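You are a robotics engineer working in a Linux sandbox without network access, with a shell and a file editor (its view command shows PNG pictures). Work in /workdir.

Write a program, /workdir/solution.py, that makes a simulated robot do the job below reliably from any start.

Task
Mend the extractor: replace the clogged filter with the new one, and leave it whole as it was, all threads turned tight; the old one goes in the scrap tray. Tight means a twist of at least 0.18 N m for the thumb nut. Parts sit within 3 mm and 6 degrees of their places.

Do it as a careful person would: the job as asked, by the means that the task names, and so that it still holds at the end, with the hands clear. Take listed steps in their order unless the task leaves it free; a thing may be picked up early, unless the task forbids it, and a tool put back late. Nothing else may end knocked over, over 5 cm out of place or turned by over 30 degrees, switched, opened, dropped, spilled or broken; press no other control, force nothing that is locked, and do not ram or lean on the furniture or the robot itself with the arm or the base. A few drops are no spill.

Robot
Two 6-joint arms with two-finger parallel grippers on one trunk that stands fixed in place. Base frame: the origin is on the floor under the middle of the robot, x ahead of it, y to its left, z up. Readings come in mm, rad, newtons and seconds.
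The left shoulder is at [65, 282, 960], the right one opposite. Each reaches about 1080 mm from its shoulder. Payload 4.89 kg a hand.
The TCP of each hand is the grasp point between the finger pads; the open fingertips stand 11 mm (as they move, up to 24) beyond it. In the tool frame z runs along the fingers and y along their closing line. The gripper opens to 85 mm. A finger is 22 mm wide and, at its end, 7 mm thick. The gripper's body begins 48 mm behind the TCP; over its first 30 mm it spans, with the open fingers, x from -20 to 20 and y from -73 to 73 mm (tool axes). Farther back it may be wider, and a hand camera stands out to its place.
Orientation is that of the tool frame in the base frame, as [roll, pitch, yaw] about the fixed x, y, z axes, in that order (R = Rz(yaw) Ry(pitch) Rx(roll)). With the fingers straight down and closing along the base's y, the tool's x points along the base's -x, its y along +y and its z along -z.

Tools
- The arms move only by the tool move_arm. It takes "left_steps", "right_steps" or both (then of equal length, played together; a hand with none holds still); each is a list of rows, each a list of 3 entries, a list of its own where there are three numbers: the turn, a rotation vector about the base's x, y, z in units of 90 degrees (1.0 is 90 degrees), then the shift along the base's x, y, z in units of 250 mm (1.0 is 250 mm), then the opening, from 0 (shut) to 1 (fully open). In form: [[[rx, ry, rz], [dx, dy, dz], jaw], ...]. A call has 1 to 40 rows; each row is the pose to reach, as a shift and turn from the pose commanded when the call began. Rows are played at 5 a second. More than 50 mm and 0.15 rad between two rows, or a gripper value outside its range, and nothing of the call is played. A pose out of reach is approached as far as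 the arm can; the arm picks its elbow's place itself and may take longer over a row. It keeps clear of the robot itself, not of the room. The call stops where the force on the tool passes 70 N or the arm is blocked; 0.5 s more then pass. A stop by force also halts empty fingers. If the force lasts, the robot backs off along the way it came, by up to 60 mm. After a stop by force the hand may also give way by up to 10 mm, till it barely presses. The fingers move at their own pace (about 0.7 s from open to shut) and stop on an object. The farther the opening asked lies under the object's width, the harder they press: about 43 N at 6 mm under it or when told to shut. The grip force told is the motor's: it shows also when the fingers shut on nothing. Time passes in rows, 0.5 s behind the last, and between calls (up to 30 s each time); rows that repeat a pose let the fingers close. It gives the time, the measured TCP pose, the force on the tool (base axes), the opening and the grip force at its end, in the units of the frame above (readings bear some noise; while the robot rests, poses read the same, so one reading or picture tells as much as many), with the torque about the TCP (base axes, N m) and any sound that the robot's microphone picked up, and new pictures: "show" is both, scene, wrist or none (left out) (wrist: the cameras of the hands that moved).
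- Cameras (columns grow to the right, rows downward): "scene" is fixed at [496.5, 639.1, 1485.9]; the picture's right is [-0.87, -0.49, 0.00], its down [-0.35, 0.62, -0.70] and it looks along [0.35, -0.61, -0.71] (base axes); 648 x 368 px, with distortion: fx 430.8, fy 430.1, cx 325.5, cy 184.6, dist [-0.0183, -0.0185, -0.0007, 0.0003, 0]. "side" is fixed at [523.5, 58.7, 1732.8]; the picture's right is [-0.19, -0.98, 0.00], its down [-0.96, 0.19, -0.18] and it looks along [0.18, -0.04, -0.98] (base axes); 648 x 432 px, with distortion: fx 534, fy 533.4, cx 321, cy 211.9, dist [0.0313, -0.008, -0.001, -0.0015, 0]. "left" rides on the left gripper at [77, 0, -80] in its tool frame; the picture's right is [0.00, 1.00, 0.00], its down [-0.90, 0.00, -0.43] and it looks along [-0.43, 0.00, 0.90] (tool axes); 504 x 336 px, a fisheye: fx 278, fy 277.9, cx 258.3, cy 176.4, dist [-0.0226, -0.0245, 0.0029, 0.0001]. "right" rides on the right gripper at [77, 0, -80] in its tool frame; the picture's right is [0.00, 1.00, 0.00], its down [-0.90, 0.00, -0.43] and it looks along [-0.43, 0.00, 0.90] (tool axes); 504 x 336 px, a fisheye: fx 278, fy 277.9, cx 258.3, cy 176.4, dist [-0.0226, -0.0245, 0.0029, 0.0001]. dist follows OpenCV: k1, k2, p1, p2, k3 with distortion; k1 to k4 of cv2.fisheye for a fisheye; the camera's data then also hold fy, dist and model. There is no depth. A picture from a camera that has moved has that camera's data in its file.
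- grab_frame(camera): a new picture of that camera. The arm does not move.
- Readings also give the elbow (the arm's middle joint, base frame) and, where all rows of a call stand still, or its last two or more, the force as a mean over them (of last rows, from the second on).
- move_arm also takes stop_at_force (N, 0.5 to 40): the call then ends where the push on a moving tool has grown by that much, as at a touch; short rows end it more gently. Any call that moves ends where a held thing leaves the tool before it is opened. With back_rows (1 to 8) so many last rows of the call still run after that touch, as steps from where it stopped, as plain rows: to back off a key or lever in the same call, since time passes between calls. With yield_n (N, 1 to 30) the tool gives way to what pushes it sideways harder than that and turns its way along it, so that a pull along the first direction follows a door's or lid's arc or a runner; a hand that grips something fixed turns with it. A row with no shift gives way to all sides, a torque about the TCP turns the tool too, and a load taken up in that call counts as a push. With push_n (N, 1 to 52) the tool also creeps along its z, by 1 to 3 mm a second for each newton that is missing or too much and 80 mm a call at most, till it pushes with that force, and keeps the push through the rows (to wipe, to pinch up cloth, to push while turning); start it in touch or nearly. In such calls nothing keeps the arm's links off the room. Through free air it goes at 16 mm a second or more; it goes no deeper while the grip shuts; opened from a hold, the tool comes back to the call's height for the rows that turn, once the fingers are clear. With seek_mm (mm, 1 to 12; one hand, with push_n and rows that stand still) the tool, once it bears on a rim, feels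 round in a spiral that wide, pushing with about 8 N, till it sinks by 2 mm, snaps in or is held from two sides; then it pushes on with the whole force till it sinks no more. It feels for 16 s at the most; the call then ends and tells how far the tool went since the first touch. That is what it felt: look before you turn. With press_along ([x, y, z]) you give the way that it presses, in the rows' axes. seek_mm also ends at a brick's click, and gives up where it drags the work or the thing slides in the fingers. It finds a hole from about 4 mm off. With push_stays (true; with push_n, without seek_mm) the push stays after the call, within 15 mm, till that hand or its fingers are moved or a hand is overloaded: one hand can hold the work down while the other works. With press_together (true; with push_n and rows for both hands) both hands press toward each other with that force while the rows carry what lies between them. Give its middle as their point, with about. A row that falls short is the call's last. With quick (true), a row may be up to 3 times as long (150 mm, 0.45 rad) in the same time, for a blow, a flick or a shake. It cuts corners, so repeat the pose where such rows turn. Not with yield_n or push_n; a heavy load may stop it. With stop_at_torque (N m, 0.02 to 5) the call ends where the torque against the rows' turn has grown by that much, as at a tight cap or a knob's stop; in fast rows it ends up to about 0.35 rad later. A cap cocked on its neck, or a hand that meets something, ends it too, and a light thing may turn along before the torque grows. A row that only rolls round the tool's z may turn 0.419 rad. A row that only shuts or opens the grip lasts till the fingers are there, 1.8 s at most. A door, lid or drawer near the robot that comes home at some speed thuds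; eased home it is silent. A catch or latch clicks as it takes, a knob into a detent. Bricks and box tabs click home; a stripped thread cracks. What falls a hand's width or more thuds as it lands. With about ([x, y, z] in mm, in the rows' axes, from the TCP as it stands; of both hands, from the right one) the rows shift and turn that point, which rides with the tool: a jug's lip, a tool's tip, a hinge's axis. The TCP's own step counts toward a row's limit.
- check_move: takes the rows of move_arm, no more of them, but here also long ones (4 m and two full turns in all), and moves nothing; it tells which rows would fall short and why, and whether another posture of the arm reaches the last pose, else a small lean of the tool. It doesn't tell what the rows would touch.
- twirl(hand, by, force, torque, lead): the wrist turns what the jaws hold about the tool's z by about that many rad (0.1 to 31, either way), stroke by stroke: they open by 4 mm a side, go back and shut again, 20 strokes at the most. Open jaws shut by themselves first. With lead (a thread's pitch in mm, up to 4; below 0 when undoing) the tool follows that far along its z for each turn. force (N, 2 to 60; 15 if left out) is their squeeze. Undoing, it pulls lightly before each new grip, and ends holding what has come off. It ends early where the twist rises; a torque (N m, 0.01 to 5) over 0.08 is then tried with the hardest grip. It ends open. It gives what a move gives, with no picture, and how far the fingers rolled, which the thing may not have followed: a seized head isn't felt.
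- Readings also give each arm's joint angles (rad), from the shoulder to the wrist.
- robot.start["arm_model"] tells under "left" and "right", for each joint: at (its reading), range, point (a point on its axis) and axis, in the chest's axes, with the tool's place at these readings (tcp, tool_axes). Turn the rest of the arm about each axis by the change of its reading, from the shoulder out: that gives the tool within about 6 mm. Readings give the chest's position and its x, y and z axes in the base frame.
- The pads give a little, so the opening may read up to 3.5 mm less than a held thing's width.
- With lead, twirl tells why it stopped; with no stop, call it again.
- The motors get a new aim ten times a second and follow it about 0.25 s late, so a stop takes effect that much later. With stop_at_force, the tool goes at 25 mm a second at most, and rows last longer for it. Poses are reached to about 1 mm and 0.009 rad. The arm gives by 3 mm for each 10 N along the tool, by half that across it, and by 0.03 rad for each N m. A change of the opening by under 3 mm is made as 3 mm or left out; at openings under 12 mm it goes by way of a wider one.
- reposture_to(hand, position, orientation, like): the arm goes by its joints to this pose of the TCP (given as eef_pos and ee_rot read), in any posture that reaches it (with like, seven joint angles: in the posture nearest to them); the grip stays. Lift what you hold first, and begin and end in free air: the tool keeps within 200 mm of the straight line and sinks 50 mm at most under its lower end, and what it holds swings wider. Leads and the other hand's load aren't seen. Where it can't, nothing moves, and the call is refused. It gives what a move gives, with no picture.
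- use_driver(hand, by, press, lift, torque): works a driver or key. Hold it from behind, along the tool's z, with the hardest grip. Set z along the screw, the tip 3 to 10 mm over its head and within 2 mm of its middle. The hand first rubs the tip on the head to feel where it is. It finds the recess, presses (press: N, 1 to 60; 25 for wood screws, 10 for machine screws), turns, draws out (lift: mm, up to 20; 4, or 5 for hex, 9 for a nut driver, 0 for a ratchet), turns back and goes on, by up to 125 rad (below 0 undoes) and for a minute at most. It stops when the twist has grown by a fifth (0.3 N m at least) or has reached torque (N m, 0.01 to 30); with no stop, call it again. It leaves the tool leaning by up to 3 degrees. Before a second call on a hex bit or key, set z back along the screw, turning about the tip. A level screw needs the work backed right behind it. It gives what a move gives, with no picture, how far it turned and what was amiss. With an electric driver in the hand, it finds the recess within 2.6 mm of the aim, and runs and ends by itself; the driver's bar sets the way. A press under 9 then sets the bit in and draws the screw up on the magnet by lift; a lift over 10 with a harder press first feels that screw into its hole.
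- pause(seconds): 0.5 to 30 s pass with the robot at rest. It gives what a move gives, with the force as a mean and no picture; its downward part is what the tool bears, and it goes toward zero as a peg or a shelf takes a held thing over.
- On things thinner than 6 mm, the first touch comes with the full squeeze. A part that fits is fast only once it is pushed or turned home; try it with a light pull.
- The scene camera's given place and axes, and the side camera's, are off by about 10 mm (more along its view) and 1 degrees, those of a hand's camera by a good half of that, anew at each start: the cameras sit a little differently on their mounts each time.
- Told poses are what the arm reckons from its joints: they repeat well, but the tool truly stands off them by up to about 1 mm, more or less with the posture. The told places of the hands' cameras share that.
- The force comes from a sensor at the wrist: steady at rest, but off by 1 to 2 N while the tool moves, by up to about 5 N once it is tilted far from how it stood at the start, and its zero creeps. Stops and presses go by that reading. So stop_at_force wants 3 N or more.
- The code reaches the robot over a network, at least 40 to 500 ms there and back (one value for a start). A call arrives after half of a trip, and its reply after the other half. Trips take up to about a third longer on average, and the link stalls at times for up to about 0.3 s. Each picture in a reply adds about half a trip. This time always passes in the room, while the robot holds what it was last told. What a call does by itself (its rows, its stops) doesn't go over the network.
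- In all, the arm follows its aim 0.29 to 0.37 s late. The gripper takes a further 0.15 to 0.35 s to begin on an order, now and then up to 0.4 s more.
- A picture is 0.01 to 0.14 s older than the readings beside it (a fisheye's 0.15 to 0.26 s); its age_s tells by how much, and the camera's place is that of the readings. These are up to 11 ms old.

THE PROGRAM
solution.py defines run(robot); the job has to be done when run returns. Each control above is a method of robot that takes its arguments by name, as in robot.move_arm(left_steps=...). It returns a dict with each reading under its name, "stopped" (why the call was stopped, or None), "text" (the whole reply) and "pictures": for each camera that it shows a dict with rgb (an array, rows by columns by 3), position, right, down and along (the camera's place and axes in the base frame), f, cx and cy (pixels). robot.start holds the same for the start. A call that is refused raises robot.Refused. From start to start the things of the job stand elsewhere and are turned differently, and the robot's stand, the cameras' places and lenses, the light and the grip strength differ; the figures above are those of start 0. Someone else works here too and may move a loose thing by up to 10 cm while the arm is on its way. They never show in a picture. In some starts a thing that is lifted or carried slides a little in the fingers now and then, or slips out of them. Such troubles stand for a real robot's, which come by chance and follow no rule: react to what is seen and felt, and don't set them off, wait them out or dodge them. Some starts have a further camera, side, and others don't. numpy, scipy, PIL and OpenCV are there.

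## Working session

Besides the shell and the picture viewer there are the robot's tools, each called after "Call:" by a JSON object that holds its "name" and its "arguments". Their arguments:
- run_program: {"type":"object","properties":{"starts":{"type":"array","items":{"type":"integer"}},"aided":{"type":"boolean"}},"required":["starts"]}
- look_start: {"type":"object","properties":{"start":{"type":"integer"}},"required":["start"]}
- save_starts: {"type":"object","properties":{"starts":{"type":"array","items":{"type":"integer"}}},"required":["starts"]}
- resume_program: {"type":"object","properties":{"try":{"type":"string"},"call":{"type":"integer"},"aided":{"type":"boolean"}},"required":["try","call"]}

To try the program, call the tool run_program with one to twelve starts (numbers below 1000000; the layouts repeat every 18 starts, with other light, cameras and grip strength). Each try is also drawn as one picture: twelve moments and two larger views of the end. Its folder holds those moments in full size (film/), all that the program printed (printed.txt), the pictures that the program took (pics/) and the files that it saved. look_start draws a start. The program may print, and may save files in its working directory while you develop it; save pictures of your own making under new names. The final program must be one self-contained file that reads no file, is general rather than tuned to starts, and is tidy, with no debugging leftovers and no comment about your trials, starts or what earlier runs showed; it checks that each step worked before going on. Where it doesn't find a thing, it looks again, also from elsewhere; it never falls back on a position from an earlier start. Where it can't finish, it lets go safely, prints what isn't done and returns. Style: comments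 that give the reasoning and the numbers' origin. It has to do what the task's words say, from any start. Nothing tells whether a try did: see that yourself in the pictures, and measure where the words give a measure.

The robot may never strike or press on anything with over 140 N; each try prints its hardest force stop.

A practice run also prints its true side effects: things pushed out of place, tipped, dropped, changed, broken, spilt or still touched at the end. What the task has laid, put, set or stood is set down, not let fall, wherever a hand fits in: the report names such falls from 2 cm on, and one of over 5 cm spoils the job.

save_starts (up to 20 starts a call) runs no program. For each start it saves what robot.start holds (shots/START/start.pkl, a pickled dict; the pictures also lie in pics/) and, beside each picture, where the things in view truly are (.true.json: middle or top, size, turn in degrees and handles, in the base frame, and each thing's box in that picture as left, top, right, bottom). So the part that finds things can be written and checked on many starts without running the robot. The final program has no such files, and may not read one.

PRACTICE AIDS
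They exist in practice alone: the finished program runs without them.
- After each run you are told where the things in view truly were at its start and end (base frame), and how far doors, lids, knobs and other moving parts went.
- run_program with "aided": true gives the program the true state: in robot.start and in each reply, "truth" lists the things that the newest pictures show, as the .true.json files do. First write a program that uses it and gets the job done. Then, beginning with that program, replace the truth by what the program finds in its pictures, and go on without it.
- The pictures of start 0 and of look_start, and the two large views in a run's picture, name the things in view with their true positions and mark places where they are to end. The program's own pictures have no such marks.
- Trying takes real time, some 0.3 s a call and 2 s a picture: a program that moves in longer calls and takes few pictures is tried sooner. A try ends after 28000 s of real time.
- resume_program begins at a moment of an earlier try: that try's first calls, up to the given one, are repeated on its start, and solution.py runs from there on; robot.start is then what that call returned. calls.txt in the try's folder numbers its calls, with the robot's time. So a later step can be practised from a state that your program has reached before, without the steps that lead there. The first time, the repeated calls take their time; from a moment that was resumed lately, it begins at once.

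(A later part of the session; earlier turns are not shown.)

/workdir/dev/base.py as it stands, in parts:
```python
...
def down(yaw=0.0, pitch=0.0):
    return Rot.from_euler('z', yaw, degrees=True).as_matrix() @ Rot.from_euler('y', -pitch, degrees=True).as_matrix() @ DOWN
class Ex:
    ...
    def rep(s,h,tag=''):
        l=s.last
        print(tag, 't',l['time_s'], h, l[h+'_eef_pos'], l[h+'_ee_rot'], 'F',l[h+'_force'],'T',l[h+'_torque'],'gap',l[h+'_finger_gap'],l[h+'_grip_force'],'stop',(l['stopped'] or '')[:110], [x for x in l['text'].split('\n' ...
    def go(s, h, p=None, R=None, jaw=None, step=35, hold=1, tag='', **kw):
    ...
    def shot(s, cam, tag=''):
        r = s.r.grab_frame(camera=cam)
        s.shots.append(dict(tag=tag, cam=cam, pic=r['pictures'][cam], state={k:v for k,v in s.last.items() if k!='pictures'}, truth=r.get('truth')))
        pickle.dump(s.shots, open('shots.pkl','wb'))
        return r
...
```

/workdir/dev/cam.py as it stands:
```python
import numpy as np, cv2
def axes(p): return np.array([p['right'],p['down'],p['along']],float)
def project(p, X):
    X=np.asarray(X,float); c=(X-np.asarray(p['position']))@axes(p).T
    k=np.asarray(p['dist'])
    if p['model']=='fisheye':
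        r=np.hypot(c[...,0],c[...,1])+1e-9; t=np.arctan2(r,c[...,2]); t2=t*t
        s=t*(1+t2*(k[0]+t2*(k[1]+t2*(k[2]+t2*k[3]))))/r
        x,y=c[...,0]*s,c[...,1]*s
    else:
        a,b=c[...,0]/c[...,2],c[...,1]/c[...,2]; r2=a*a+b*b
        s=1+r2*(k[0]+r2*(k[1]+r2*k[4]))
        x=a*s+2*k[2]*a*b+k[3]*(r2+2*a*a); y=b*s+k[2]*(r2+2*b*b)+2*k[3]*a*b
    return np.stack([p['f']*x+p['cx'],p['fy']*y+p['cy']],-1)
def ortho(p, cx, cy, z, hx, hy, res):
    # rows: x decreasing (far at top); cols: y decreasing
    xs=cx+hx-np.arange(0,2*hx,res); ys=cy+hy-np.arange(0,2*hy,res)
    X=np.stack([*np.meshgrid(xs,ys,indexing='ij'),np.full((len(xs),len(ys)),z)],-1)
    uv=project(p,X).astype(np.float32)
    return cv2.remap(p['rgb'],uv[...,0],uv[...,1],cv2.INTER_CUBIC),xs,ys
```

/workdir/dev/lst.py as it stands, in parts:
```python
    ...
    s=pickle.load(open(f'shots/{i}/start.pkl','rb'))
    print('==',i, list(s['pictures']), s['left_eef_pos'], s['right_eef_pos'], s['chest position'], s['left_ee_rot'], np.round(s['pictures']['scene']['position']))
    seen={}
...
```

View /workdir/dev/g.png

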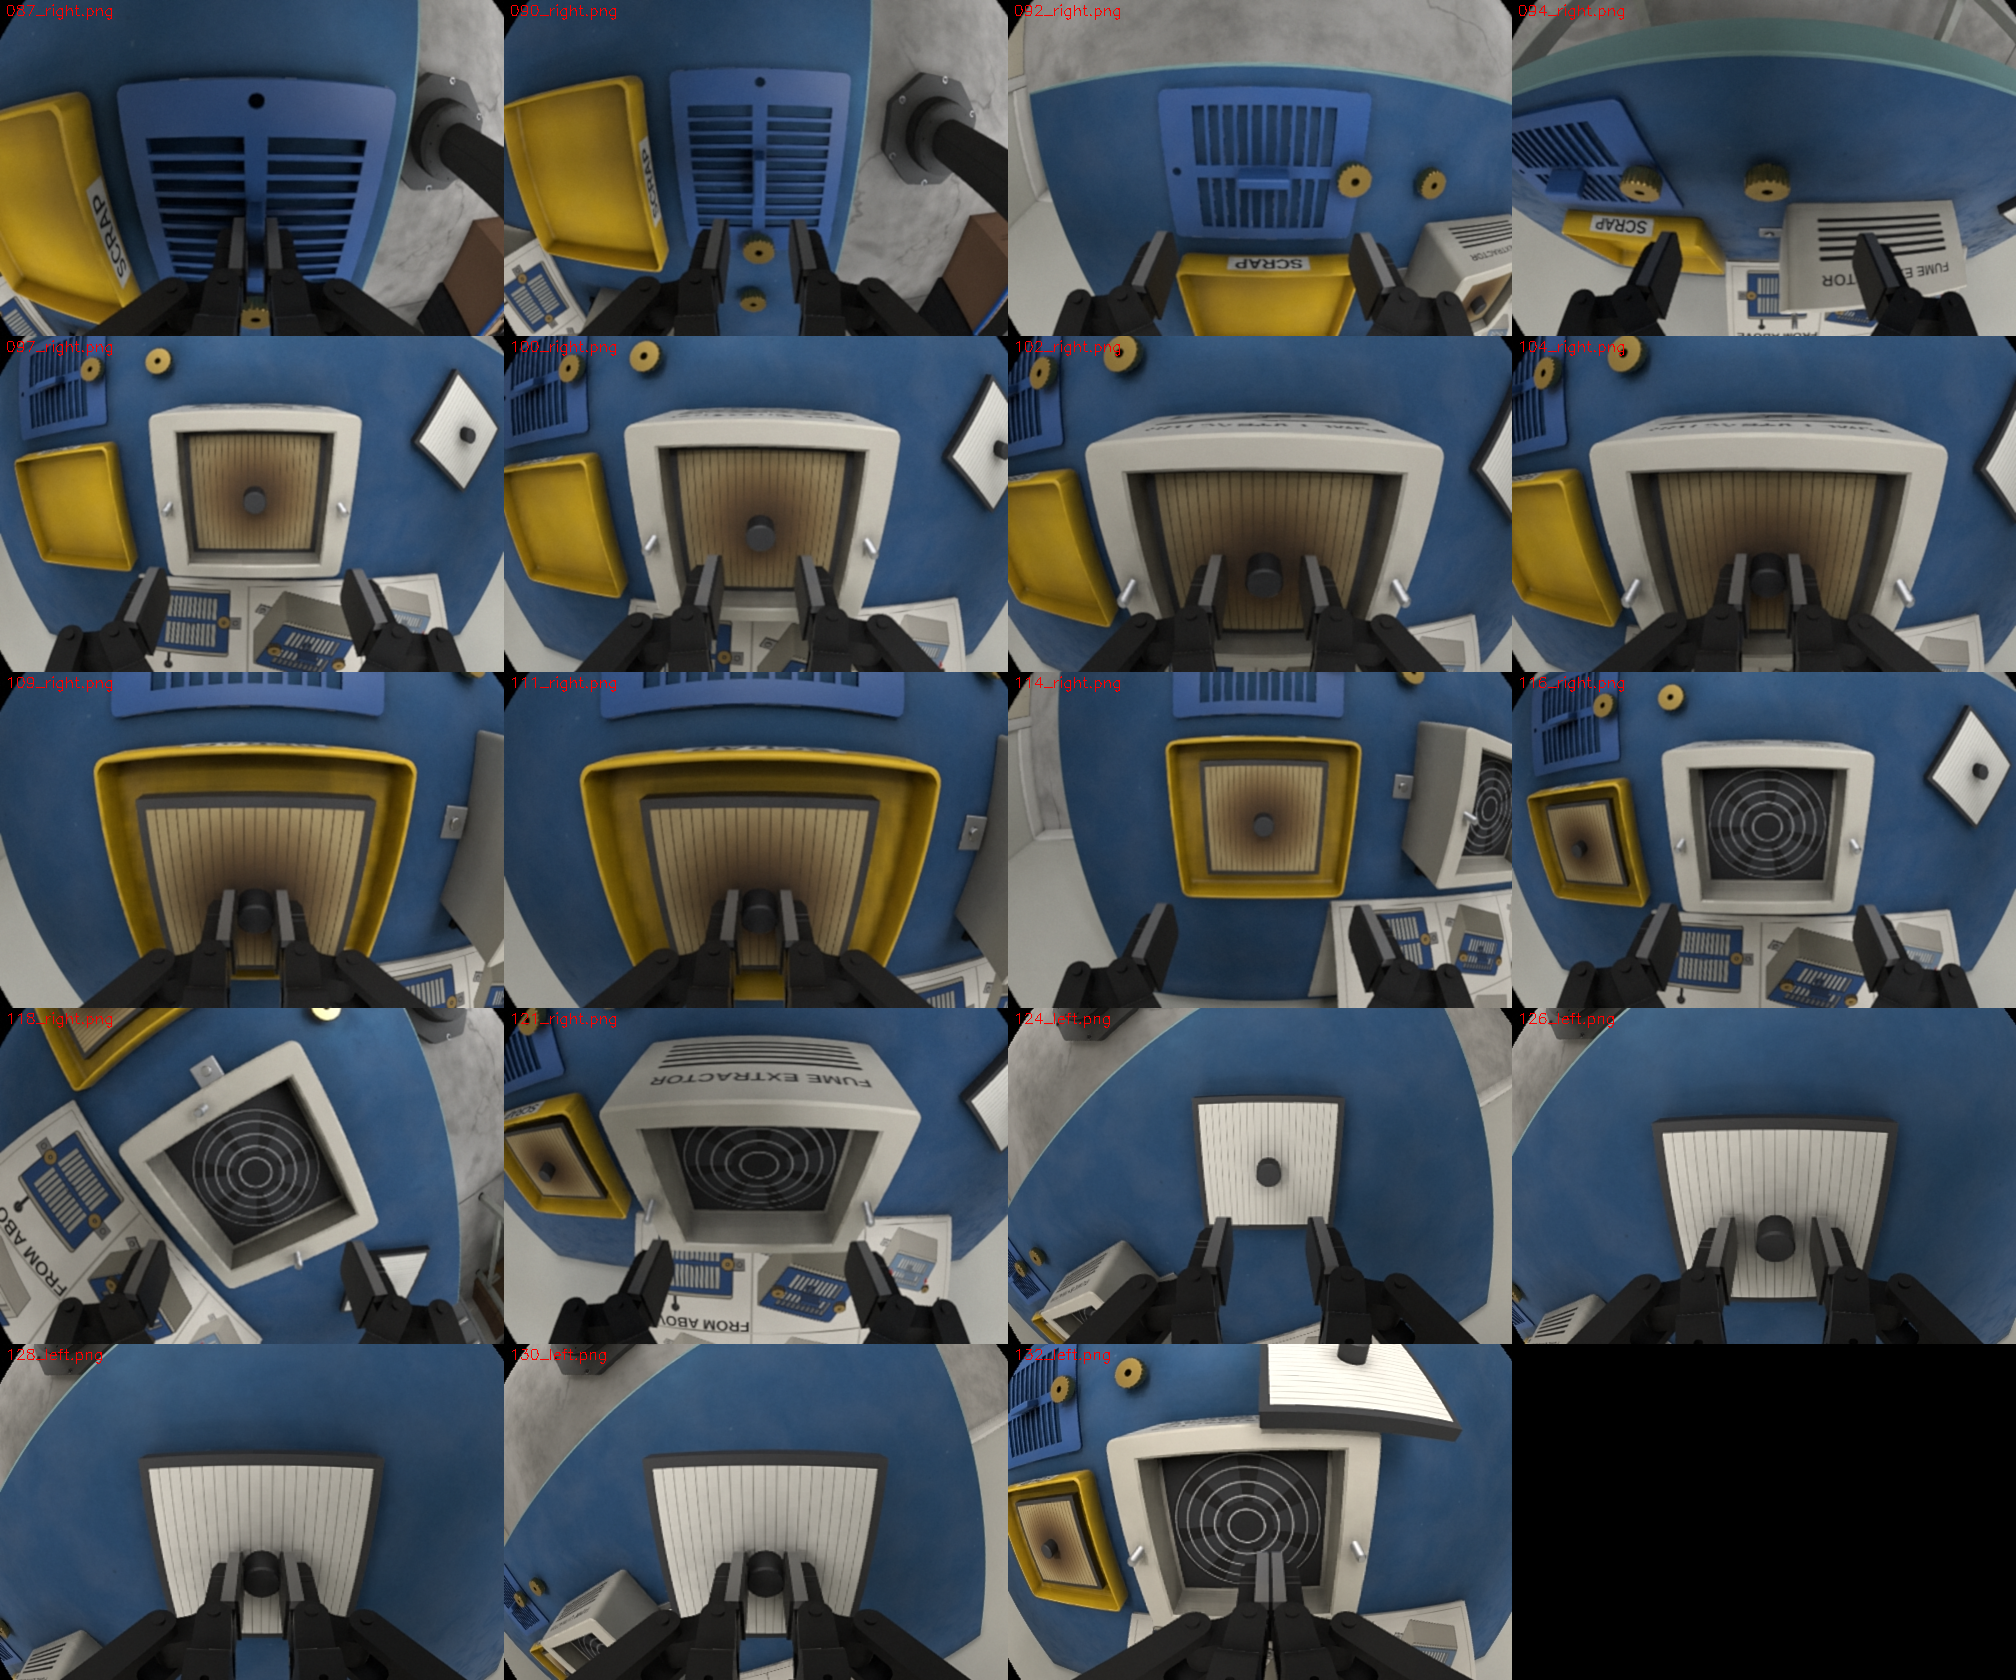

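```bash
cd /workdir; cat > dev/t2.py <<'E'
import sys; sys.path.insert(0,'dev')
from cam import *; import pickle
from scipy.spatial.transform import Rotation as Rot
np.set_printoptions(precision=2,suppress=True,linewidth=200)
for run in ['002','006']:
  for s in pickle.load(open(f'runs/{run}_start0/shots.pkl','rb'))[:22:2]:
    h=s['cam']
    if h not in('left','right'): continue
    p=np.array(s['state'][h+'_eef_pos']); R=Rot.from_euler('xyz',s['state'][h+'_ee_rot']).as_matrix()
    c=s['pic']; A=axes(c)@R
    print(h,p,(c['position']-p)@R, A[2]*1000, A[0]*1000)
for i in range(0,18,3):
    s=pickle.load(open(f'shots/{i}/start.pkl','rb'))
    for h in('left','right'):
        p=np.array(s[h+'_eef_pos']); R=Rot.from_euler('xyz',s[h+'_ee_rot']).as_matrix(); c=s['pictures'][h]; A=axes(c)@R
        print(i,h,(c['position']-p)@R, A[2]*1000,c['f'],c['cx'],c['cy'],c['dist']*100)
E
python3 dev/t2.py
```

```text
left [759.4  79.7 999.6] [ 76.86   0.36 -79.95] [-431.71   -1.21  902.14] [  -0.41 1000.      1.19]
left [850.1 250.1 980.3] [ 76.69   0.21 -79.98] [-429.65   -0.97  903.  ] [  -0.69 1000.      0.68]
left [807.4 146.3 879.5] [ 77.06   0.02 -79.85] [-430.91    1.08  902.34] [  -0.09 1000.     -1.29]
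left [807.2 145.9 879.9] [ 77.3    0.02 -79.7 ] [-429.69   -0.48  903.  ] [  -0.2  1000.02    0.39]
left [741.8 323.2 880.3] [ 76.76   0.05 -79.85] [-431.01    0.42  902.34] [   0.59 1000.     -0.19]
right [ 685.2 -150.6  773.8] [ 76.73  -1.65 -81.12] [-430.1     0.33  902.73] [   0.62 1000.     -0.  ]
right [ 684.9 -150.4  839.9] [ 75.3    0.02 -80.9 ] [-430.91    0.12  902.4 ] [   0.51 1000.01    0.19]
right [807.4  80.3 920.6] [ 75.46  -0.33 -80.85] [-430.7     0.54  902.45] [  -0.4  1000.01   -0.81]
right [806.9  79.6 828.1] [ 75.7   -0.07 -81.3 ] [-430.29    0.04  902.61] [  -0.71 1000.02   -0.31]
right [807.4  80.2 879.5] [ 75.5   -0.37 -81.2 ] [-430.49    0.24  902.62] [  -0.51 1000.02   -0.51]
right [ 842.1 -145.2  782.4] [ 75.2    0.13 -81.2 ] [-430.39   -0.46  902.71] [  -0.51 1000.02    0.29]
right [806.9  80.  920.4] [ 75.5   -0.59 -81.2 ] [-430.5     0.75  902.6 ] [  -0.61 1000.01   -1.11]
right [790.   80.7 870.1] [ 74.96  -0.35 -80.26] [-429.83    0.6   902.93] [   1.46 1000.01    0.03]
left [741.2 322.7 778.2] [ 76.82   0.32 -80.01] [-429.29    0.64  903.13] [  -0.23 1000.     -0.79]
left [742.5 323.6 869.9] [ 76.77   0.24 -80.01] [-429.43    0.61  903.03] [ -0.01 999.98  -0.59]
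left [806.6  80.4 864. ] [ 76.6    0.68 -79.9 ] [-430.2    -0.12  902.7 ] [   0.11 1000.      0.11]
0 left [ 76.7   0.6 -79.8] [-430.1     0.89  902.8 ] 278.0 258.3 176.4 [-2.26 -2.45  0.29  0.01]
0 right [ 75.6   -0.09 -81.1 ] [-430.6     0.89  902.5 ] 278.0 258.3 176.4 [-2.26 -2.45  0.29  0.01]
3 left [ 76.8   -0.03 -79.8 ] [-430.3    -0.82  902.7 ] 278.0 258.3 176.4 [-2.26 -2.45  0.29  0.01]
3 right [ 76.76  -1.37 -80.94] [-429.21    0.89  903.24] 278.0 258.3 176.4 [-2.26 -2.45  0.29  0.01]
6 left [ 77.1    0.02 -79.8 ] [-430.3     1.11  902.7 ] 278.0 258.3 176.4 [-2.26 -2.45  0.29  0.01]
6 right [ 76.2    1.09 -81.1 ] [-429.9     0.81  902.9 ] 278.0 258.3 176.4 [-2.26 -2.45  0.29  0.01]
9 left [ 76.9   0.2 -79.8] [-428.6    -1.68  903.5 ] 278.0 258.3 176.4 [-2.26 -2.45  0.29  0.01]
9 right [ 75.5   -0.29 -81.  ] [-428.8    -0.01  903.4 ] 278.0 258.3 176.4 [-2.26 -2.45  0.29  0.01]
12 left [ 76.82   0.5  -80.08] [-430.8    -1.21  902.53] 278.0 258.3 176.4 [-2.26 -2.45  0.29  0.01]
12 right [ 75.14   0.61 -81.15] [-430.19   -0.25  902.66] 278.0 258.3 176.4 [-2.26 -2.45  0.29  0.01]
15 left [ 76.9   -0.01 -79.9 ] [-430.2    -1.79  902.7 ] 278.0 258.3 176.4 [-2.26 -2.45  0.29  0.01]
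15 right [ 78.    -0.79 -80.8 ] [-430.3     0.09  902.7 ] 278.0 258.3 176.4 [-2.26 -2.45  0.29  0.01]
```

```bash
cd /workdir; cat > dev/t3.py <<'E'
import sys; sys.path.insert(0,'dev')
from cam import *; import pickle
a=pickle.load(open('runs/002_start0/shots.pkl','rb')); b=pickle.load(open('runs/006_start0/shots.pkl','rb'))
ims=[]
for s,c,z in [(a[3],(807,80),824),(b[12],(807,80),820),(b[2],(685,-150),744),(b[15],(742,323),752)]:
    im,xs,ys=ortho(s['pic'],*c,z,90,90,0.25); im=im[:,:,::-1].copy()
    for k in range(-80,81,10):
        q=int((90-k)*4); L=14 if k%50==0 else 7
        cv2.line(im,(q,0),(q,L),(0,0,255),1); cv2.line(im,(0,q),(L,q),(0,0,255),1)
    ims.append(im)
cv2.imwrite('dev/g.png',np.vstack([np.hstack(ims[:2]),np.hstack(ims[2:])]))
E
python3 dev/t3.py
```

```text
(no output)
```

View /workdir/dev/g.png

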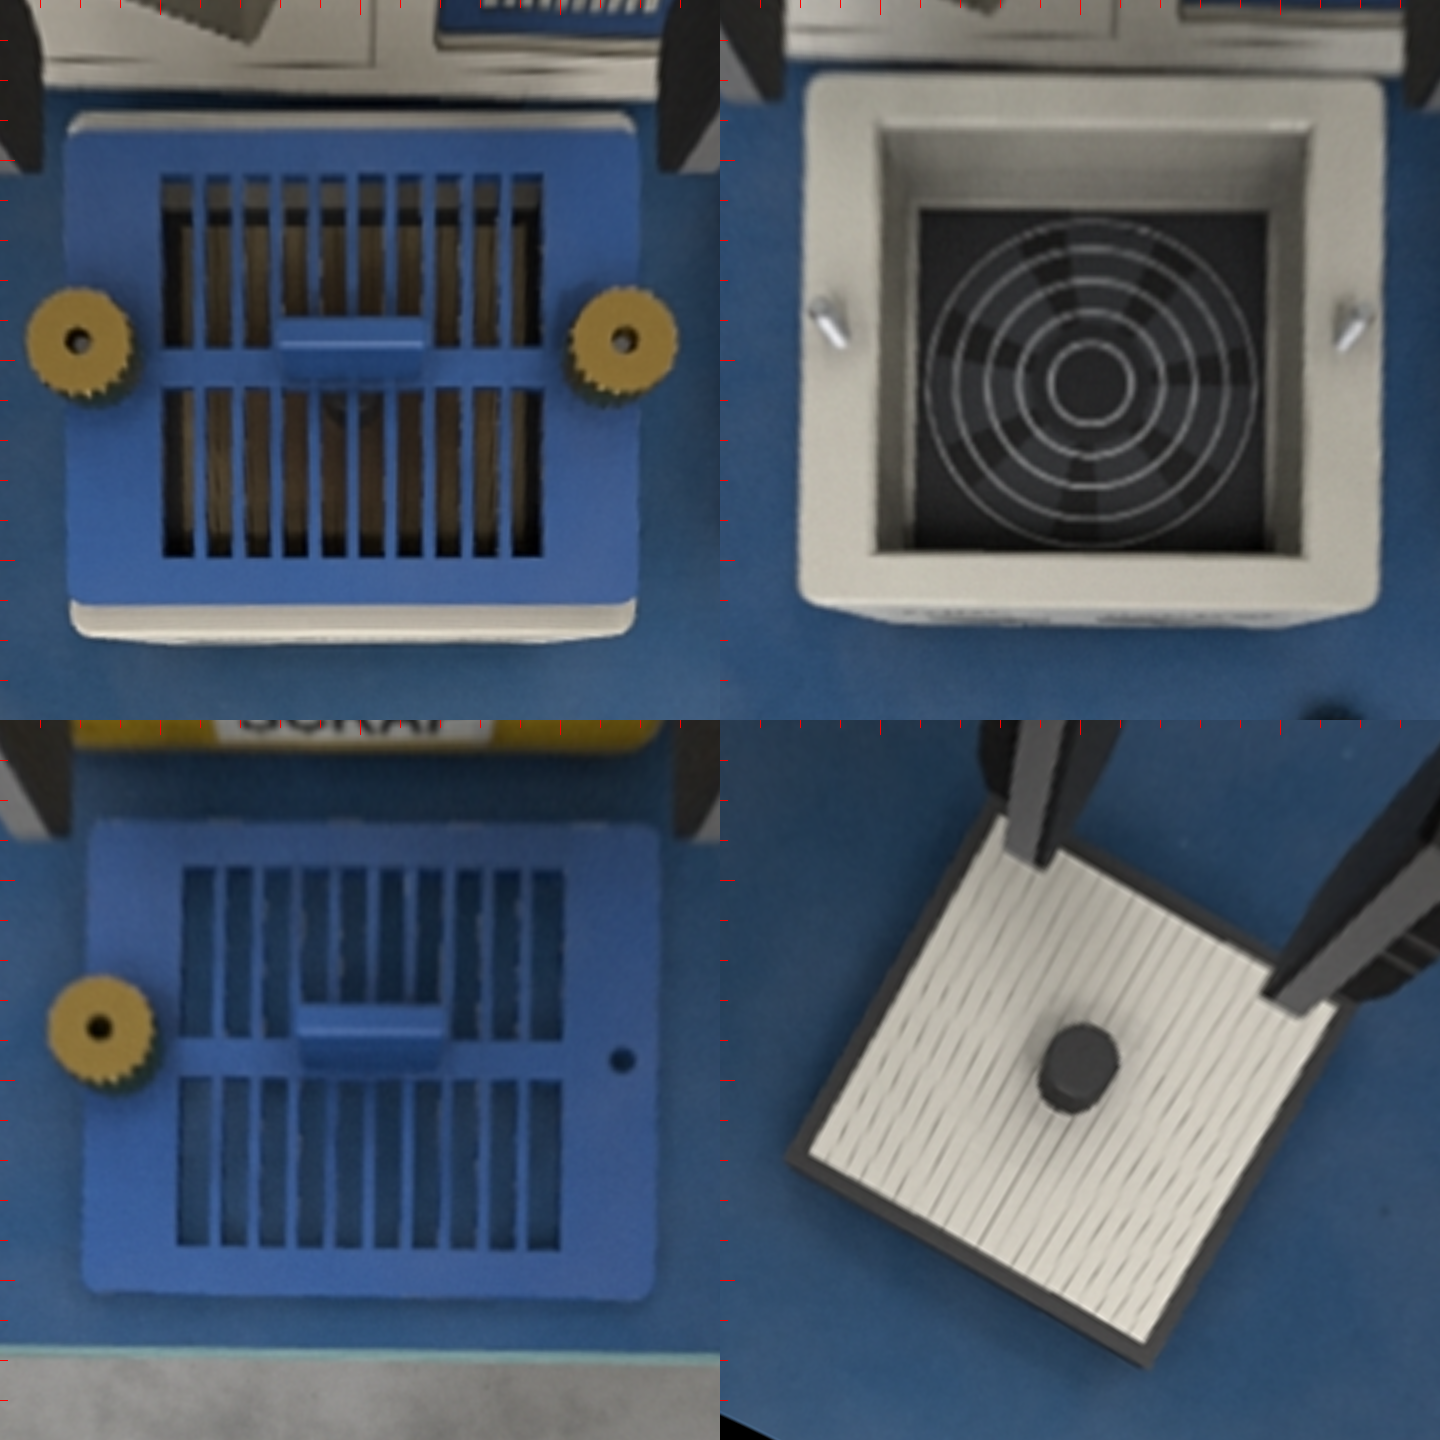

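```bash
cd /workdir; cat dev/base.py > solution.py; cat >> solution.py <<'E'
def run(robot):
    e = Ex(robot)
    e.shot('side') if 'side' in robot.start['pictures'] else None
    e.go('left',[700,230,1040],down(0)); e.shot('left')
    e.go('right',[700,-230,1040],down(0)); e.shot('right')
    tr={t['name']:t for s in e.shots for t in s['truth'] if 'centre' in t}
    c=np.array(tr['filter grille']['centre'])
    for h,sg in (('left',1),('right',-1)):
        b=np.array([60,420*sg]); d=c[:2]-b; n=np.linalg.norm(d); q=b+d*min(1,870/n)
        for (off,z,yaw,pit) in [(0,920,0,0),(0,880,-80,0),(0,880,0,0),(0,880,80,0),(0,880,160*sg,0),(0,930,80*sg,0),(-30,880,0,25)]:
            e.go(h,[q[0]+off,q[1],z],down(yaw,pit),hold=1)
            a=e.last
            e.shot(h,'cal')
            e.last=robot.pause(seconds=0.5); e.shots[-1]['after']={k:v for k,v in e.last.items() if k!='pictures'}
        if h=='left':
            f=tr['new filter']['centre']
            e.go(h,[f[0],f[1],900],down(0)); e.shot(h,'filter')
            e.go(h,[f[0],f[1],830],down(0),jaw=40); e.shot(h,'filter')
            if robot.start['left_eef_pos'][0]<545:
              for k in range(8):
                e.last=robot.move_arm(left_steps=[[[0,0,0.002/1.5708],[0.3/250,0.3/250,0],e.jaw[h]]]*2); e.rep(h,'small'); e.shot(h,'small')
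        else:
            e.go(h,[c[0],c[1]-225,930],down(0)); e.shot(h,'tray')
        e.go(h,[650,330*sg,1040],down(0),jaw=85)
E
```

```text
(no output)
```

Call:
{"name": "run_program", "arguments": {"starts": [0,5,10,14], "aided": true}}

```text
start 0: the program ran to its end; ended at 96 s after 71 calls; force stops 0; side effects: none; picture: runs/007_start0/film.png
truly, at the start (base frame, mm): new filter middle [742.0, 323.0, 753.0], turned -120.0 degrees; filter grille middle [807.0, 80.0, 832.0], turned -90.0 degrees; thumb nut middle [807.0, 146.0, 831.0], turned -90.0 degrees; thumb nut middle [807.0, 15.0, 831.0], turned -90.0 degrees; clogged filter middle [807.0, 80.0, 803.0], turned -90.0 degrees; scrap tray top [842.0, -145.0, 744.0], turned -90.0 degrees; scrap tray middle [842.0, -145.0, 754.0], turned -90.0 degrees
truly, at the end (base frame, mm): new filter middle [742.0, 323.0, 753.0], turned -120.0 degrees; filter grille middle [807.0, 80.0, 832.0], turned -90.0 degrees; thumb nut middle [807.0, 146.0, 831.0], turned -90.0 degrees; thumb nut middle [807.0, 15.0, 831.0], turned -90.0 degrees; clogged filter middle [807.0, 80.0, 803.0], turned -90.0 degrees; scrap tray top [842.0, -145.0, 744.0], turned -90.0 degrees; scrap tray middle [842.0, -145.0, 754.0], turned -90.0 degrees; extractor leaflet middle [1040.0, 139.0, 873.0], turned -91.0 degrees
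 [-3.138, 0.003, -3.138] F [-0.3, 0.6, 0.2] T [-0.1, -0.05, 0.02] gap 40.5 0.0 stop  []
small t 52.0 left [742.9, 324.3, 829.8] [-3.138, 0.004, -3.129] F [-0.4, -0.4, -0.2] T [0.06, -0.06, 0.0] gap 40.5 0.0 stop  []
small t 53.6 left [743.8, 325.0, 830.0] [-3.138, 0.004, -3.129] F [0.0, -0.2, 0.1] T [0.02, -0.01, 0.0] gap 40.5 0.0 stop  []
small t 55.4 left [743.8, 324.9, 830.0] [-3.138, 0.004, -3.129] F [-0.4, -0.5, 0.1] T [0.07, -0.06, 0.0] gap 40.5 0.2 stop  []
small t 57.1 left [744.4, 325.1, 829.8] [-3.138, 0.004, -3.129] F [0.1, -0.2, 0.0] T [0.01, 0.01, 0.0] gap 40.5 0.1 stop  []
small t 58.9 left [744.4, 324.9, 829.9] [-3.138, 0.004, -3.121] F [-0.1, 0.1, 0.1] T [-0.02, -0.02, 0.0] gap 40.5 0.0 stop  []
 t 61.8 left [649.8, 330.7, 1039.9] [3.14, -0.002, 3.138] F [-0.2, -0.2, -0.4] T [0.02, -0.03, -0.01] gap 84.7 0.1 stop  []
 t 65.1 right [783.1, 64.2, 920.3] [-3.141, 0.0, 3.141] F [0.0, 0.2, -0.4] T [-0.03, -0.01, 0.01] gap 85.1 0.1 stop  []
 t 70.1 right [782.7, 64.0, 880.4] [-3.14, 0.0, 1.745] F [-0.5, 0.0, -0.1] T [-0.01, -0.09, -0.01] gap 85.1 0.1 stop  []
 t 75.1 right [782.8, 63.8, 880.0] [3.142, 0.0, 3.14] F [-0.8, -0.3, -0.2] T [0.03, -0.11, 0.0] gap 85.1 0.0 stop  []
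 t 80.0 right [782.9, 63.8, 880.1] [-3.141, 0.0, -1.74] F [-1.1, -0.7, 0.4] T [0.09, -0.16, 0.0] gap 85.1 0.0 stop  []
 t 86.3 right [783.3, 63.6, 879.4] [3.138, 0.002, 0.347] F [-0.8, 0.0, -0.3] T [0.01, -0.12, 0.0] gap 85.1 0.0 stop  []
 t 89.1 right [783.2, 63.7, 880.5] [3.138, 0.0, 0.356] F [-0.3, 0.1, 0.0] T [-0.01, -0.05, 0.0] gap 85.1 0.1 stop  ['right hand out of reach, approached as far as the arm can: row 1 (row 1: joint 6 at its end (1 is at the shoulder); short by 4.0 mm and 0.122 rad)']
 t 91.9 right [782.5, 64.7, 880.4] [3.13, 0.0, 0.356] F [0.3, -0.3, 0.0] T [0.04, 0.04, 0.0] gap 85.1 0.0 stop  ['right hand out of reach, approached as far as the arm can: row 1 (row 1: joint 6 at its end (1 is at the shoulder); short by 1.0 mm and 0.122 rad)']
 t 94.8 right [782.5, 64.6, 880.5] [3.13, 0.0, 0.356] F [0.3, -0.5, 0.0] T [0.07, 0.04, 0.0] gap 85.1 0.1 stop  ['right hand out of reach, approached as far as the arm can: row 1 (row 1: joint 6 at its end (1 is at the shoulder); short by 10.0 mm and 0.122 rad)']
 t 96.3 right [781.7, 64.2, 880.6] [3.13, 0.0, 0.356] F [0.5, -0.1, 0.0] T [0.02, 0.06, 0.0] gap 85.1 0.1 stop  ['right hand out of reach, approached as far as the arm can: row 1 (row 1: joint 6 at its end (1 is at the shoulder); short by 19.0 mm and 0.122 rad)']

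start 5: the program ran to its end; ended at 88 s after 55 calls; force stops 0; side effects: none; picture: runs/007_start5/film.png
truly, at the start (base frame, mm): new filter middle [757.0, 252.0, 753.0], turned 165.0 degrees; filter grille middle [807.0, 30.0, 832.0], turned -90.0 degrees; thumb nut middle [807.0, 96.0, 831.0], turned -90.0 degrees; thumb nut middle [807.0, -35.0, 831.0], turned -90.0 degrees; clogged filter middle [807.0, 30.0, 803.0], turned -90.0 degrees; scrap tray top [842.0, -195.0, 744.0], turned -90.0 degrees; scrap tray middle [842.0, -195.0, 754.0], turned -90.0 degrees
truly, at the end (base frame, mm): new filter middle [757.0, 252.0, 753.0], turned 165.0 degrees; filter grille middle [807.0, 30.0, 832.0], turned -90.0 degrees; thumb nut middle [807.0, 96.0, 831.0], turned -90.0 degrees; thumb nut middle [807.0, -35.0, 831.0], turned -90.0 degrees; clogged filter middle [807.0, 30.0, 803.0], turned -90.0 degrees; scrap tray top [842.0, -195.0, 744.0], turned -90.0 degrees; extractor leaflet middle [1045.0, -66.0, 873.0], turned -89.0 degrees; scrap tray middle [842.0, -195.0, 754.0], turned -90.0 degrees
04, -0.4] F [0.1, 0.3, 0.0] T [-0.04, 0.0, 0.02] gap 85.3 0.0 stop  ['left hand out of reach, approached as far as the arm can: row 11 (row 11: joint 6 at its end (1 is at the shoulder); short by 1.0 mm and 0.052 rad)']
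 t 35.1 left [807.2, 30.8, 929.6] [-3.14, 0.002, -1.749] F [-0.3, 0.2, 0.0] T [-0.02, -0.05, 0.0] gap 85.3 0.0 stop  []
 t 40.6 left [777.0, 30.0, 880.1] [-3.14, 0.438, -3.137] F [0.1, 0.2, -0.1] T [0.01, -0.01, 0.04] gap 85.3 0.1 stop  []
 t 45.1 left [757.1, 252.1, 899.9] [3.141, 0.0, 3.138] F [0.0, -0.1, 0.0] T [0.02, -0.01, 0.01] gap 85.3 0.1 stop  []
 t 48.0 left [757.0, 251.7, 830.5] [3.14, -0.002, 3.136] F [0.2, -0.1, 0.1] T [0.01, 0.01, 0.05] gap 40.5 0.1 stop  []
 t 51.4 left [650.1, 330.1, 1039.4] [-3.142, -0.007, -3.14] F [0.0, -0.3, -0.2] T [0.05, 0.01, 0.02] gap 85.3 0.2 stop  []
 t 54.5 right [805.1, 29.0, 920.0] [-3.14, 0.0, -3.141] F [-0.3, -0.6, 0.1] T [0.07, -0.05, 0.0] gap 85.3 0.1 stop  []
 t 59.8 right [805.3, 29.0, 879.9] [-3.138, 0.0, 1.747] F [0.4, -0.3, -0.5] T [0.04, 0.06, 0.01] gap 85.3 0.0 stop  []
 t 65.1 right [805.3, 29.1, 880.1] [3.14, -0.004, 3.136] F [0.1, -0.1, -0.4] T [0.01, 0.03, -0.01] gap 85.3 0.0 stop  []
 t 70.5 right [805.4, 29.1, 880.1] [3.135, 0.003, -1.745] F [0.5, 0.1, 0.0] T [-0.04, 0.1, 0.0] gap 85.3 0.0 stop  []
 t 77.0 right [804.4, 29.8, 879.4] [-3.138, -0.002, 0.305] F [0.2, -0.2, -0.1] T [0.03, 0.04, -0.01] gap 85.3 0.0 stop  []
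 t 80.2 right [804.2, 30.8, 879.5] [-3.138, -0.002, 0.304] F [0.4, -0.2, -0.2] T [0.03, 0.06, -0.01] gap 85.3 0.1 stop  ['right hand out of reach, approached as far as the arm can: row 1 (row 1: joint 6 at its end (1 is at the shoulder); short by 4.0 mm and 0.122 rad)']
 t 83.3 right [804.2, 30.8, 879.5] [3.136, -0.002, 0.312] F [0.5, -0.5, -0.2] T [0.06, 0.07, -0.01] gap 85.3 0.1 stop  ['right hand out of reach, approached as far as the arm can: row 1 (row 1: joint 6 at its end (1 is at the shoulder); short by 1.0 mm and 0.122 rad)']
 t 86.5 right [803.3, 30.8, 880.4] [3.136, -0.002, 0.312] F [0.1, -0.2, 0.0] T [0.02, 0.04, -0.02] gap 85.3 0.1 stop  ['right hand out of reach, approached as far as the arm can: row 1 (row 1: joint 6 at its end (1 is at the shoulder); short by 11.0 mm and 0.122 rad)']
 t 88.3 right [803.3, 30.8, 880.4] [3.136, -0.002, 0.312] F [0.3, 0.0, -0.3] T [0.0, 0.07, -0.02] gap 85.3 0.1 stop  ['right hand out of reach, approached as far as the arm can: row 1 (row 1: joint 6 at its end (1 is at the shoulder); short by 19.0 mm and 0.122 rad)']

start 10: the program ran to its end; ended at 77 s after 71 calls; force stops 0; side effects: none; picture: runs/007_start10/film.png
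truly, at the start (base frame, mm): new filter middle [799.0, 148.0, 753.0], turned 129.0 degrees; filter grille middle [857.0, -70.0, 832.0], turned -90.0 degrees; thumb nut middle [857.0, -4.0, 831.0], turned -90.0 degrees; thumb nut middle [857.0, -135.0, 831.0], turned -90.0 degrees; clogged filter middle [857.0, -70.0, 803.0], turned -90.0 degrees; scrap tray top [892.0, -295.0, 744.0], turned -90.0 degrees; scrap tray middle [892.0, -295.0, 754.0], turned -90.0 degrees
truly, at the end (base frame, mm): new filter middle [799.0, 148.0, 753.0], turned 129.0 degrees; filter grille middle [857.0, -70.0, 832.0], turned -90.0 degrees; thumb nut middle [857.0, -4.0, 831.0], turned -90.0 degrees; thumb nut middle [857.0, -135.0, 831.0], turned -90.0 degrees; clogged filter middle [857.0, -70.0, 803.0], turned -90.0 degrees; scrap tray top [892.0, -295.0, 744.0], turned -90.0 degrees; extractor leaflet middle [1092.0, -135.0, 873.0], turned -89.0 degrees; scrap tray middle [892.0, -295.0, 754.0], turned -90.0 degrees
.12, 0.04, 0.02] gap 40.1 0.0 stop  []
small t 42.8 left [800.6, 149.7, 829.6] [-3.14, -0.003, -3.136] F [0.0, 0.4, 0.9] T [-0.05, 0.0, 0.01] gap 40.1 0.1 stop  []
small t 44.0 left [800.6, 149.8, 829.6] [-3.14, -0.004, -3.128] F [-0.5, 0.5, 0.3] T [-0.07, -0.08, 0.0] gap 40.1 0.0 stop  []
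small t 45.1 left [800.5, 149.7, 829.6] [-3.14, -0.004, -3.128] F [-0.4, 0.7, 0.2] T [-0.1, -0.07, 0.01] gap 40.1 0.1 stop  []
small t 46.3 left [800.8, 150.9, 829.7] [-3.14, -0.004, -3.128] F [-0.6, -0.2, 0.4] T [0.01, -0.1, 0.0] gap 40.1 0.0 stop  []
 t 49.2 left [650.1, 330.2, 1039.5] [3.142, 0.005, -3.136] F [0.2, -0.2, 0.0] T [0.04, 0.01, 0.0] gap 84.7 0.1 stop  []
 t 51.6 right [855.4, -70.3, 920.1] [-3.14, 0.0, -3.141] F [-0.2, -0.4, 0.0] T [0.04, -0.02, 0.0] gap 85.2 0.1 stop  []
 t 55.9 right [857.8, -70.4, 879.5] [-3.138, 0.002, 1.744] F [-0.7, 0.4, 1.0] T [-0.06, -0.1, -0.01] gap 85.2 0.0 stop  []
 t 60.1 right [856.2, -69.6, 879.8] [3.14, -0.002, 3.14] F [-0.5, -0.2, 0.6] T [0.01, -0.07, -0.01] gap 85.2 0.0 stop  []
 t 64.3 right [856.5, -70.3, 880.0] [3.135, 0.0, -1.742] F [-0.2, -0.1, -0.1] T [0.0, -0.02, 0.0] gap 85.2 0.1 stop  []
 t 69.5 right [856.4, -68.4, 879.9] [-3.142, 0.005, 0.178] F [-0.1, -0.1, 0.5] T [0.01, -0.01, 0.01] gap 85.2 0.0 stop  ['right hand out of reach, approached as far as the arm can: row 17 (row 17: joint 6 at its end (1 is at the shoulder); short by 1.0 mm and 0.175 rad)']
 t 71.5 right [856.4, -68.4, 880.0] [-3.142, 0.005, 0.176] F [0.1, -0.3, 0.8] T [0.04, 0.01, 0.01] gap 85.2 0.2 stop  ['right hand out of reach, approached as far as the arm can: row 1 (row 1: joint 6 at its end (1 is at the shoulder); short by 4.0 mm and 0.122 rad)']
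 t 73.6 right [856.2, -67.6, 880.5] [3.136, -0.002, 0.185] F [0.0, 0.2, 0.4] T [-0.02, 0.01, -0.02] gap 85.2 0.0 stop  ['right hand out of reach, approached as far as the arm can: row 1 (row 1: joint 6 at its end (1 is at the shoulder); short by 1.0 mm and 0.122 rad)']
 t 75.6 right [856.2, -67.8, 880.5] [3.136, -0.002, 0.185] F [-0.1, -0.3, 0.2] T [0.06, 0.0, 0.0] gap 85.2 0.1 stop  ['right hand out of reach, approached as far as the arm can: row 1 (row 1: joint 6 at its end (1 is at the shoulder); short by 10.0 mm and 0.122 rad)']
 t 76.6 right [855.3, -67.4, 880.2] [3.13, 0.005, 0.185] F [-0.3, 0.1, 0.2] T [-0.01, -0.03, 0.01] gap 85.2 0.1 stop  ['right hand out of reach, approached as far as the arm can: row 1 (row 1: joint 6 at its end (1 is at the shoulder); short by 15.0 mm and 0.122 rad)']

start 14: the program ran to its end; ended at 91 s after 55 calls; force stops 0; side effects: none; picture: runs/007_start14/film.png
truly, at the start (base frame, mm): new filter middle [751.0, 303.0, 753.0], turned 87.0 degrees; filter grille middle [857.0, 130.0, 832.0], turned -90.0 degrees; thumb nut middle [857.0, 196.0, 831.0], turned -90.0 degrees; thumb nut middle [857.0, 65.0, 831.0], turned -90.0 degrees; clogged filter middle [857.0, 130.0, 803.0], turned -90.0 degrees; scrap tray top [892.0, -95.0, 744.0], turned -90.0 degrees
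truly, at the end (base frame, mm): new filter middle [751.0, 303.0, 753.0], turned 87.0 degrees; filter grille middle [857.0, 130.0, 832.0], turned -90.0 degrees; thumb nut middle [857.0, 196.0, 831.0], turned -90.0 degrees; thumb nut middle [857.0, 65.0, 831.0], turned -90.0 degrees; clogged filter middle [857.0, 130.0, 803.0], turned -90.0 degrees; scrap tray top [892.0, -95.0, 744.0], turned -90.0 degrees; scrap tray middle [892.0, -95.0, 754.0], turned -90.0 degrees; extractor leaflet middle [1083.0, 105.0, 873.0], turned -90.0 degrees
30.0, 879.7] [3.138, -0.001, -1.747] F [-0.3, 0.0, -0.1] T [0.02, -0.04, 0.0] gap 85.2 0.2 stop  []
 t 31.0 left [856.6, 130.7, 879.7] [-3.141, 0.003, -0.351] F [0.4, -0.4, 0.2] T [0.07, 0.05, 0.0] gap 85.2 0.1 stop  []
 t 36.5 left [856.8, 130.1, 930.5] [-3.138, 0.002, -1.742] F [0.2, -0.2, -0.8] T [0.03, 0.04, -0.01] gap 85.2 0.2 stop  []
 t 42.1 left [827.4, 129.4, 879.8] [3.134, 0.44, 3.138] F [0.1, 0.6, 1.2] T [-0.1, 0.09, -0.05] gap 85.2 0.1 stop  []
 t 46.6 left [750.6, 302.9, 899.9] [-3.138, -0.005, 3.14] F [0.4, -1.1, 0.4] T [0.18, 0.04, 0.01] gap 85.2 0.0 stop  []
 t 49.5 left [751.0, 302.9, 830.0] [3.14, 0.0, 3.14] F [-0.2, 0.2, 0.5] T [-0.02, -0.02, 0.01] gap 40.0 0.2 stop  []
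 t 52.8 left [650.1, 330.1, 1040.0] [3.14, 0.004, -3.141] F [0.7, -0.6, -0.3] T [0.1, 0.09, -0.01] gap 85.2 0.0 stop  []
 t 56.1 right [775.7, 73.7, 919.9] [-3.142, 0.0, -3.142] F [0.6, -0.2, 0.0] T [0.01, 0.09, 0.01] gap 85.2 0.0 stop  []
 t 61.6 right [776.6, 74.5, 880.3] [-3.138, 0.0, 1.745] F [-0.3, 0.5, 0.1] T [-0.07, -0.04, 0.01] gap 85.2 0.2 stop  []
 t 67.1 right [776.4, 74.7, 879.4] [3.138, -0.002, -3.142] F [-0.1, 0.0, 0.5] T [-0.01, -0.02, 0.01] gap 85.2 0.0 stop  []
 t 72.6 right [776.1, 73.9, 880.3] [3.138, 0.004, -1.744] F [-0.4, 0.5, 0.1] T [-0.08, -0.06, 0.0] gap 85.2 0.0 stop  []
 t 79.3 right [775.7, 74.0, 880.2] [-3.135, 0.002, 0.348] F [0.6, 0.6, 0.1] T [-0.09, 0.08, -0.01] gap 85.2 0.1 stop  []
 t 82.6 right [775.3, 74.9, 881.1] [-3.141, 0.0, 0.368] F [-0.2, 0.6, -0.3] T [-0.1, -0.04, 0.0] gap 85.2 0.1 stop  ['right hand out of reach, approached as far as the arm can: row 1 (row 1: joint 6 at its end (1 is at the shoulder); short by 4.0 mm and 0.105 rad)']
 t 85.9 right [774.8, 75.5, 881.2] [-3.141, 0.0, 0.368] F [-0.2, 0.6, -0.4] T [-0.09, -0.03, -0.01] gap 85.2 0.1 stop  ['right hand out of reach, approached as far as the arm can: row 1 (row 1: joint 6 at its end (1 is at the shoulder); short by 1.0 mm and 0.122 rad)']
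 t 89.2 right [774.8, 75.5, 881.2] [-3.141, 0.0, 0.368] F [-0.1, 0.4, -0.2] T [-0.07, -0.02, -0.01] gap 85.2 0.1 stop  ['right hand out of reach, approached as far as the arm can: row 1 (row 1: joint 6 at its end (1 is at the shoulder); short by 9.0 mm and 0.122 rad)']
 t 91.1 right [774.0, 75.0, 882.3] [3.133, -0.002, 0.368] F [0.5, 0.6, 0.4] T [-0.07, 0.07, -0.01] gap 85.2 0.2 stop  ['right hand out of reach, approached as far as the arm can: row 1 (row 1: joint 6 at its end (1 is at the shoulder); short by 20.0 mm and 0.122 rad)']
```

```bash
cd /workdir; ls runs; grep small runs/007*/printed.txt | cut -c1-100
```

```text
002_start0
003_start0
004_start0
005_start0
006_start0
007_start0
007_start10
007_start14
007_start5
runs/007_start0/printed.txt:small t 46.8 left [742.4, 323.0, 829.9] [-3.138, 0.003, -3.138] F [-0.1,
runs/007_start0/printed.txt:small t 48.5 left [742.4, 323.0, 829.9] [-3.138, 0.003, -3.138] F [0.3, 
runs/007_start0/printed.txt:small t 50.2 left [743.3, 323.4, 829.9] [-3.138, 0.003, -3.138] F [-0.3,
runs/007_start0/printed.txt:small t 52.0 left [742.9, 324.3, 829.8] [-3.138, 0.004, -3.129] F [-0.4,
runs/007_start0/printed.txt:small t 53.6 left [743.8, 325.0, 830.0] [-3.138, 0.004, -3.129] F [0.0, 
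runs/007_start0/printed.txt:small t 55.4 left [743.8, 324.9, 830.0] [-3.138, 0.004, -3.129] F [-0.4,
runs/007_start0/printed.txt:small t 57.1 left [744.4, 325.1, 829.8] [-3.138, 0.004, -3.129] F [0.1, 
runs/007_start0/printed.txt:small t 58.9 left [744.4, 324.9, 829.9] [-3.138, 0.004, -3.121] F [-0.1,
runs/007_start10/printed.txt:small t 38.2 left [798.7, 148.5, 829.6] [-3.14, -0.003, -3.136] F [0.2,
runs/007_start10/printed.txt:small t 39.3 left [798.7, 148.5, 829.6] [-3.14, -0.003, -3.136] F [0.4,
runs/007_start10/printed.txt:small t 40.5 left [799.0, 149.4, 829.6] [-3.14, -0.003, -3.136] F [0.0,
runs/007_start10/printed.txt:small t 41.7 left [799.0, 149.4, 829.7] [-3.14, -0.003, -3.136] F [0.3,
runs/007_start10/printed.txt:small t 42.8 left [800.6, 149.7, 829.6] [-3.14, -0.003, -3.136] F [0.0,
runs/007_start10/printed.txt:small t 44.0 left [800.6, 149.8, 829.6] [-3.14, -0.004, -3.128] F [-0.5
runs/007_start10/printed.txt:small t 45.1 left [800.5, 149.7, 829.6] [-3.14, -0.004, -3.128] F [-0.4
runs/007_start10/printed.txt:small t 46.3 left [800.8, 150.9, 829.7] [-3.14, -0.004, -3.128] F [-0.6
```

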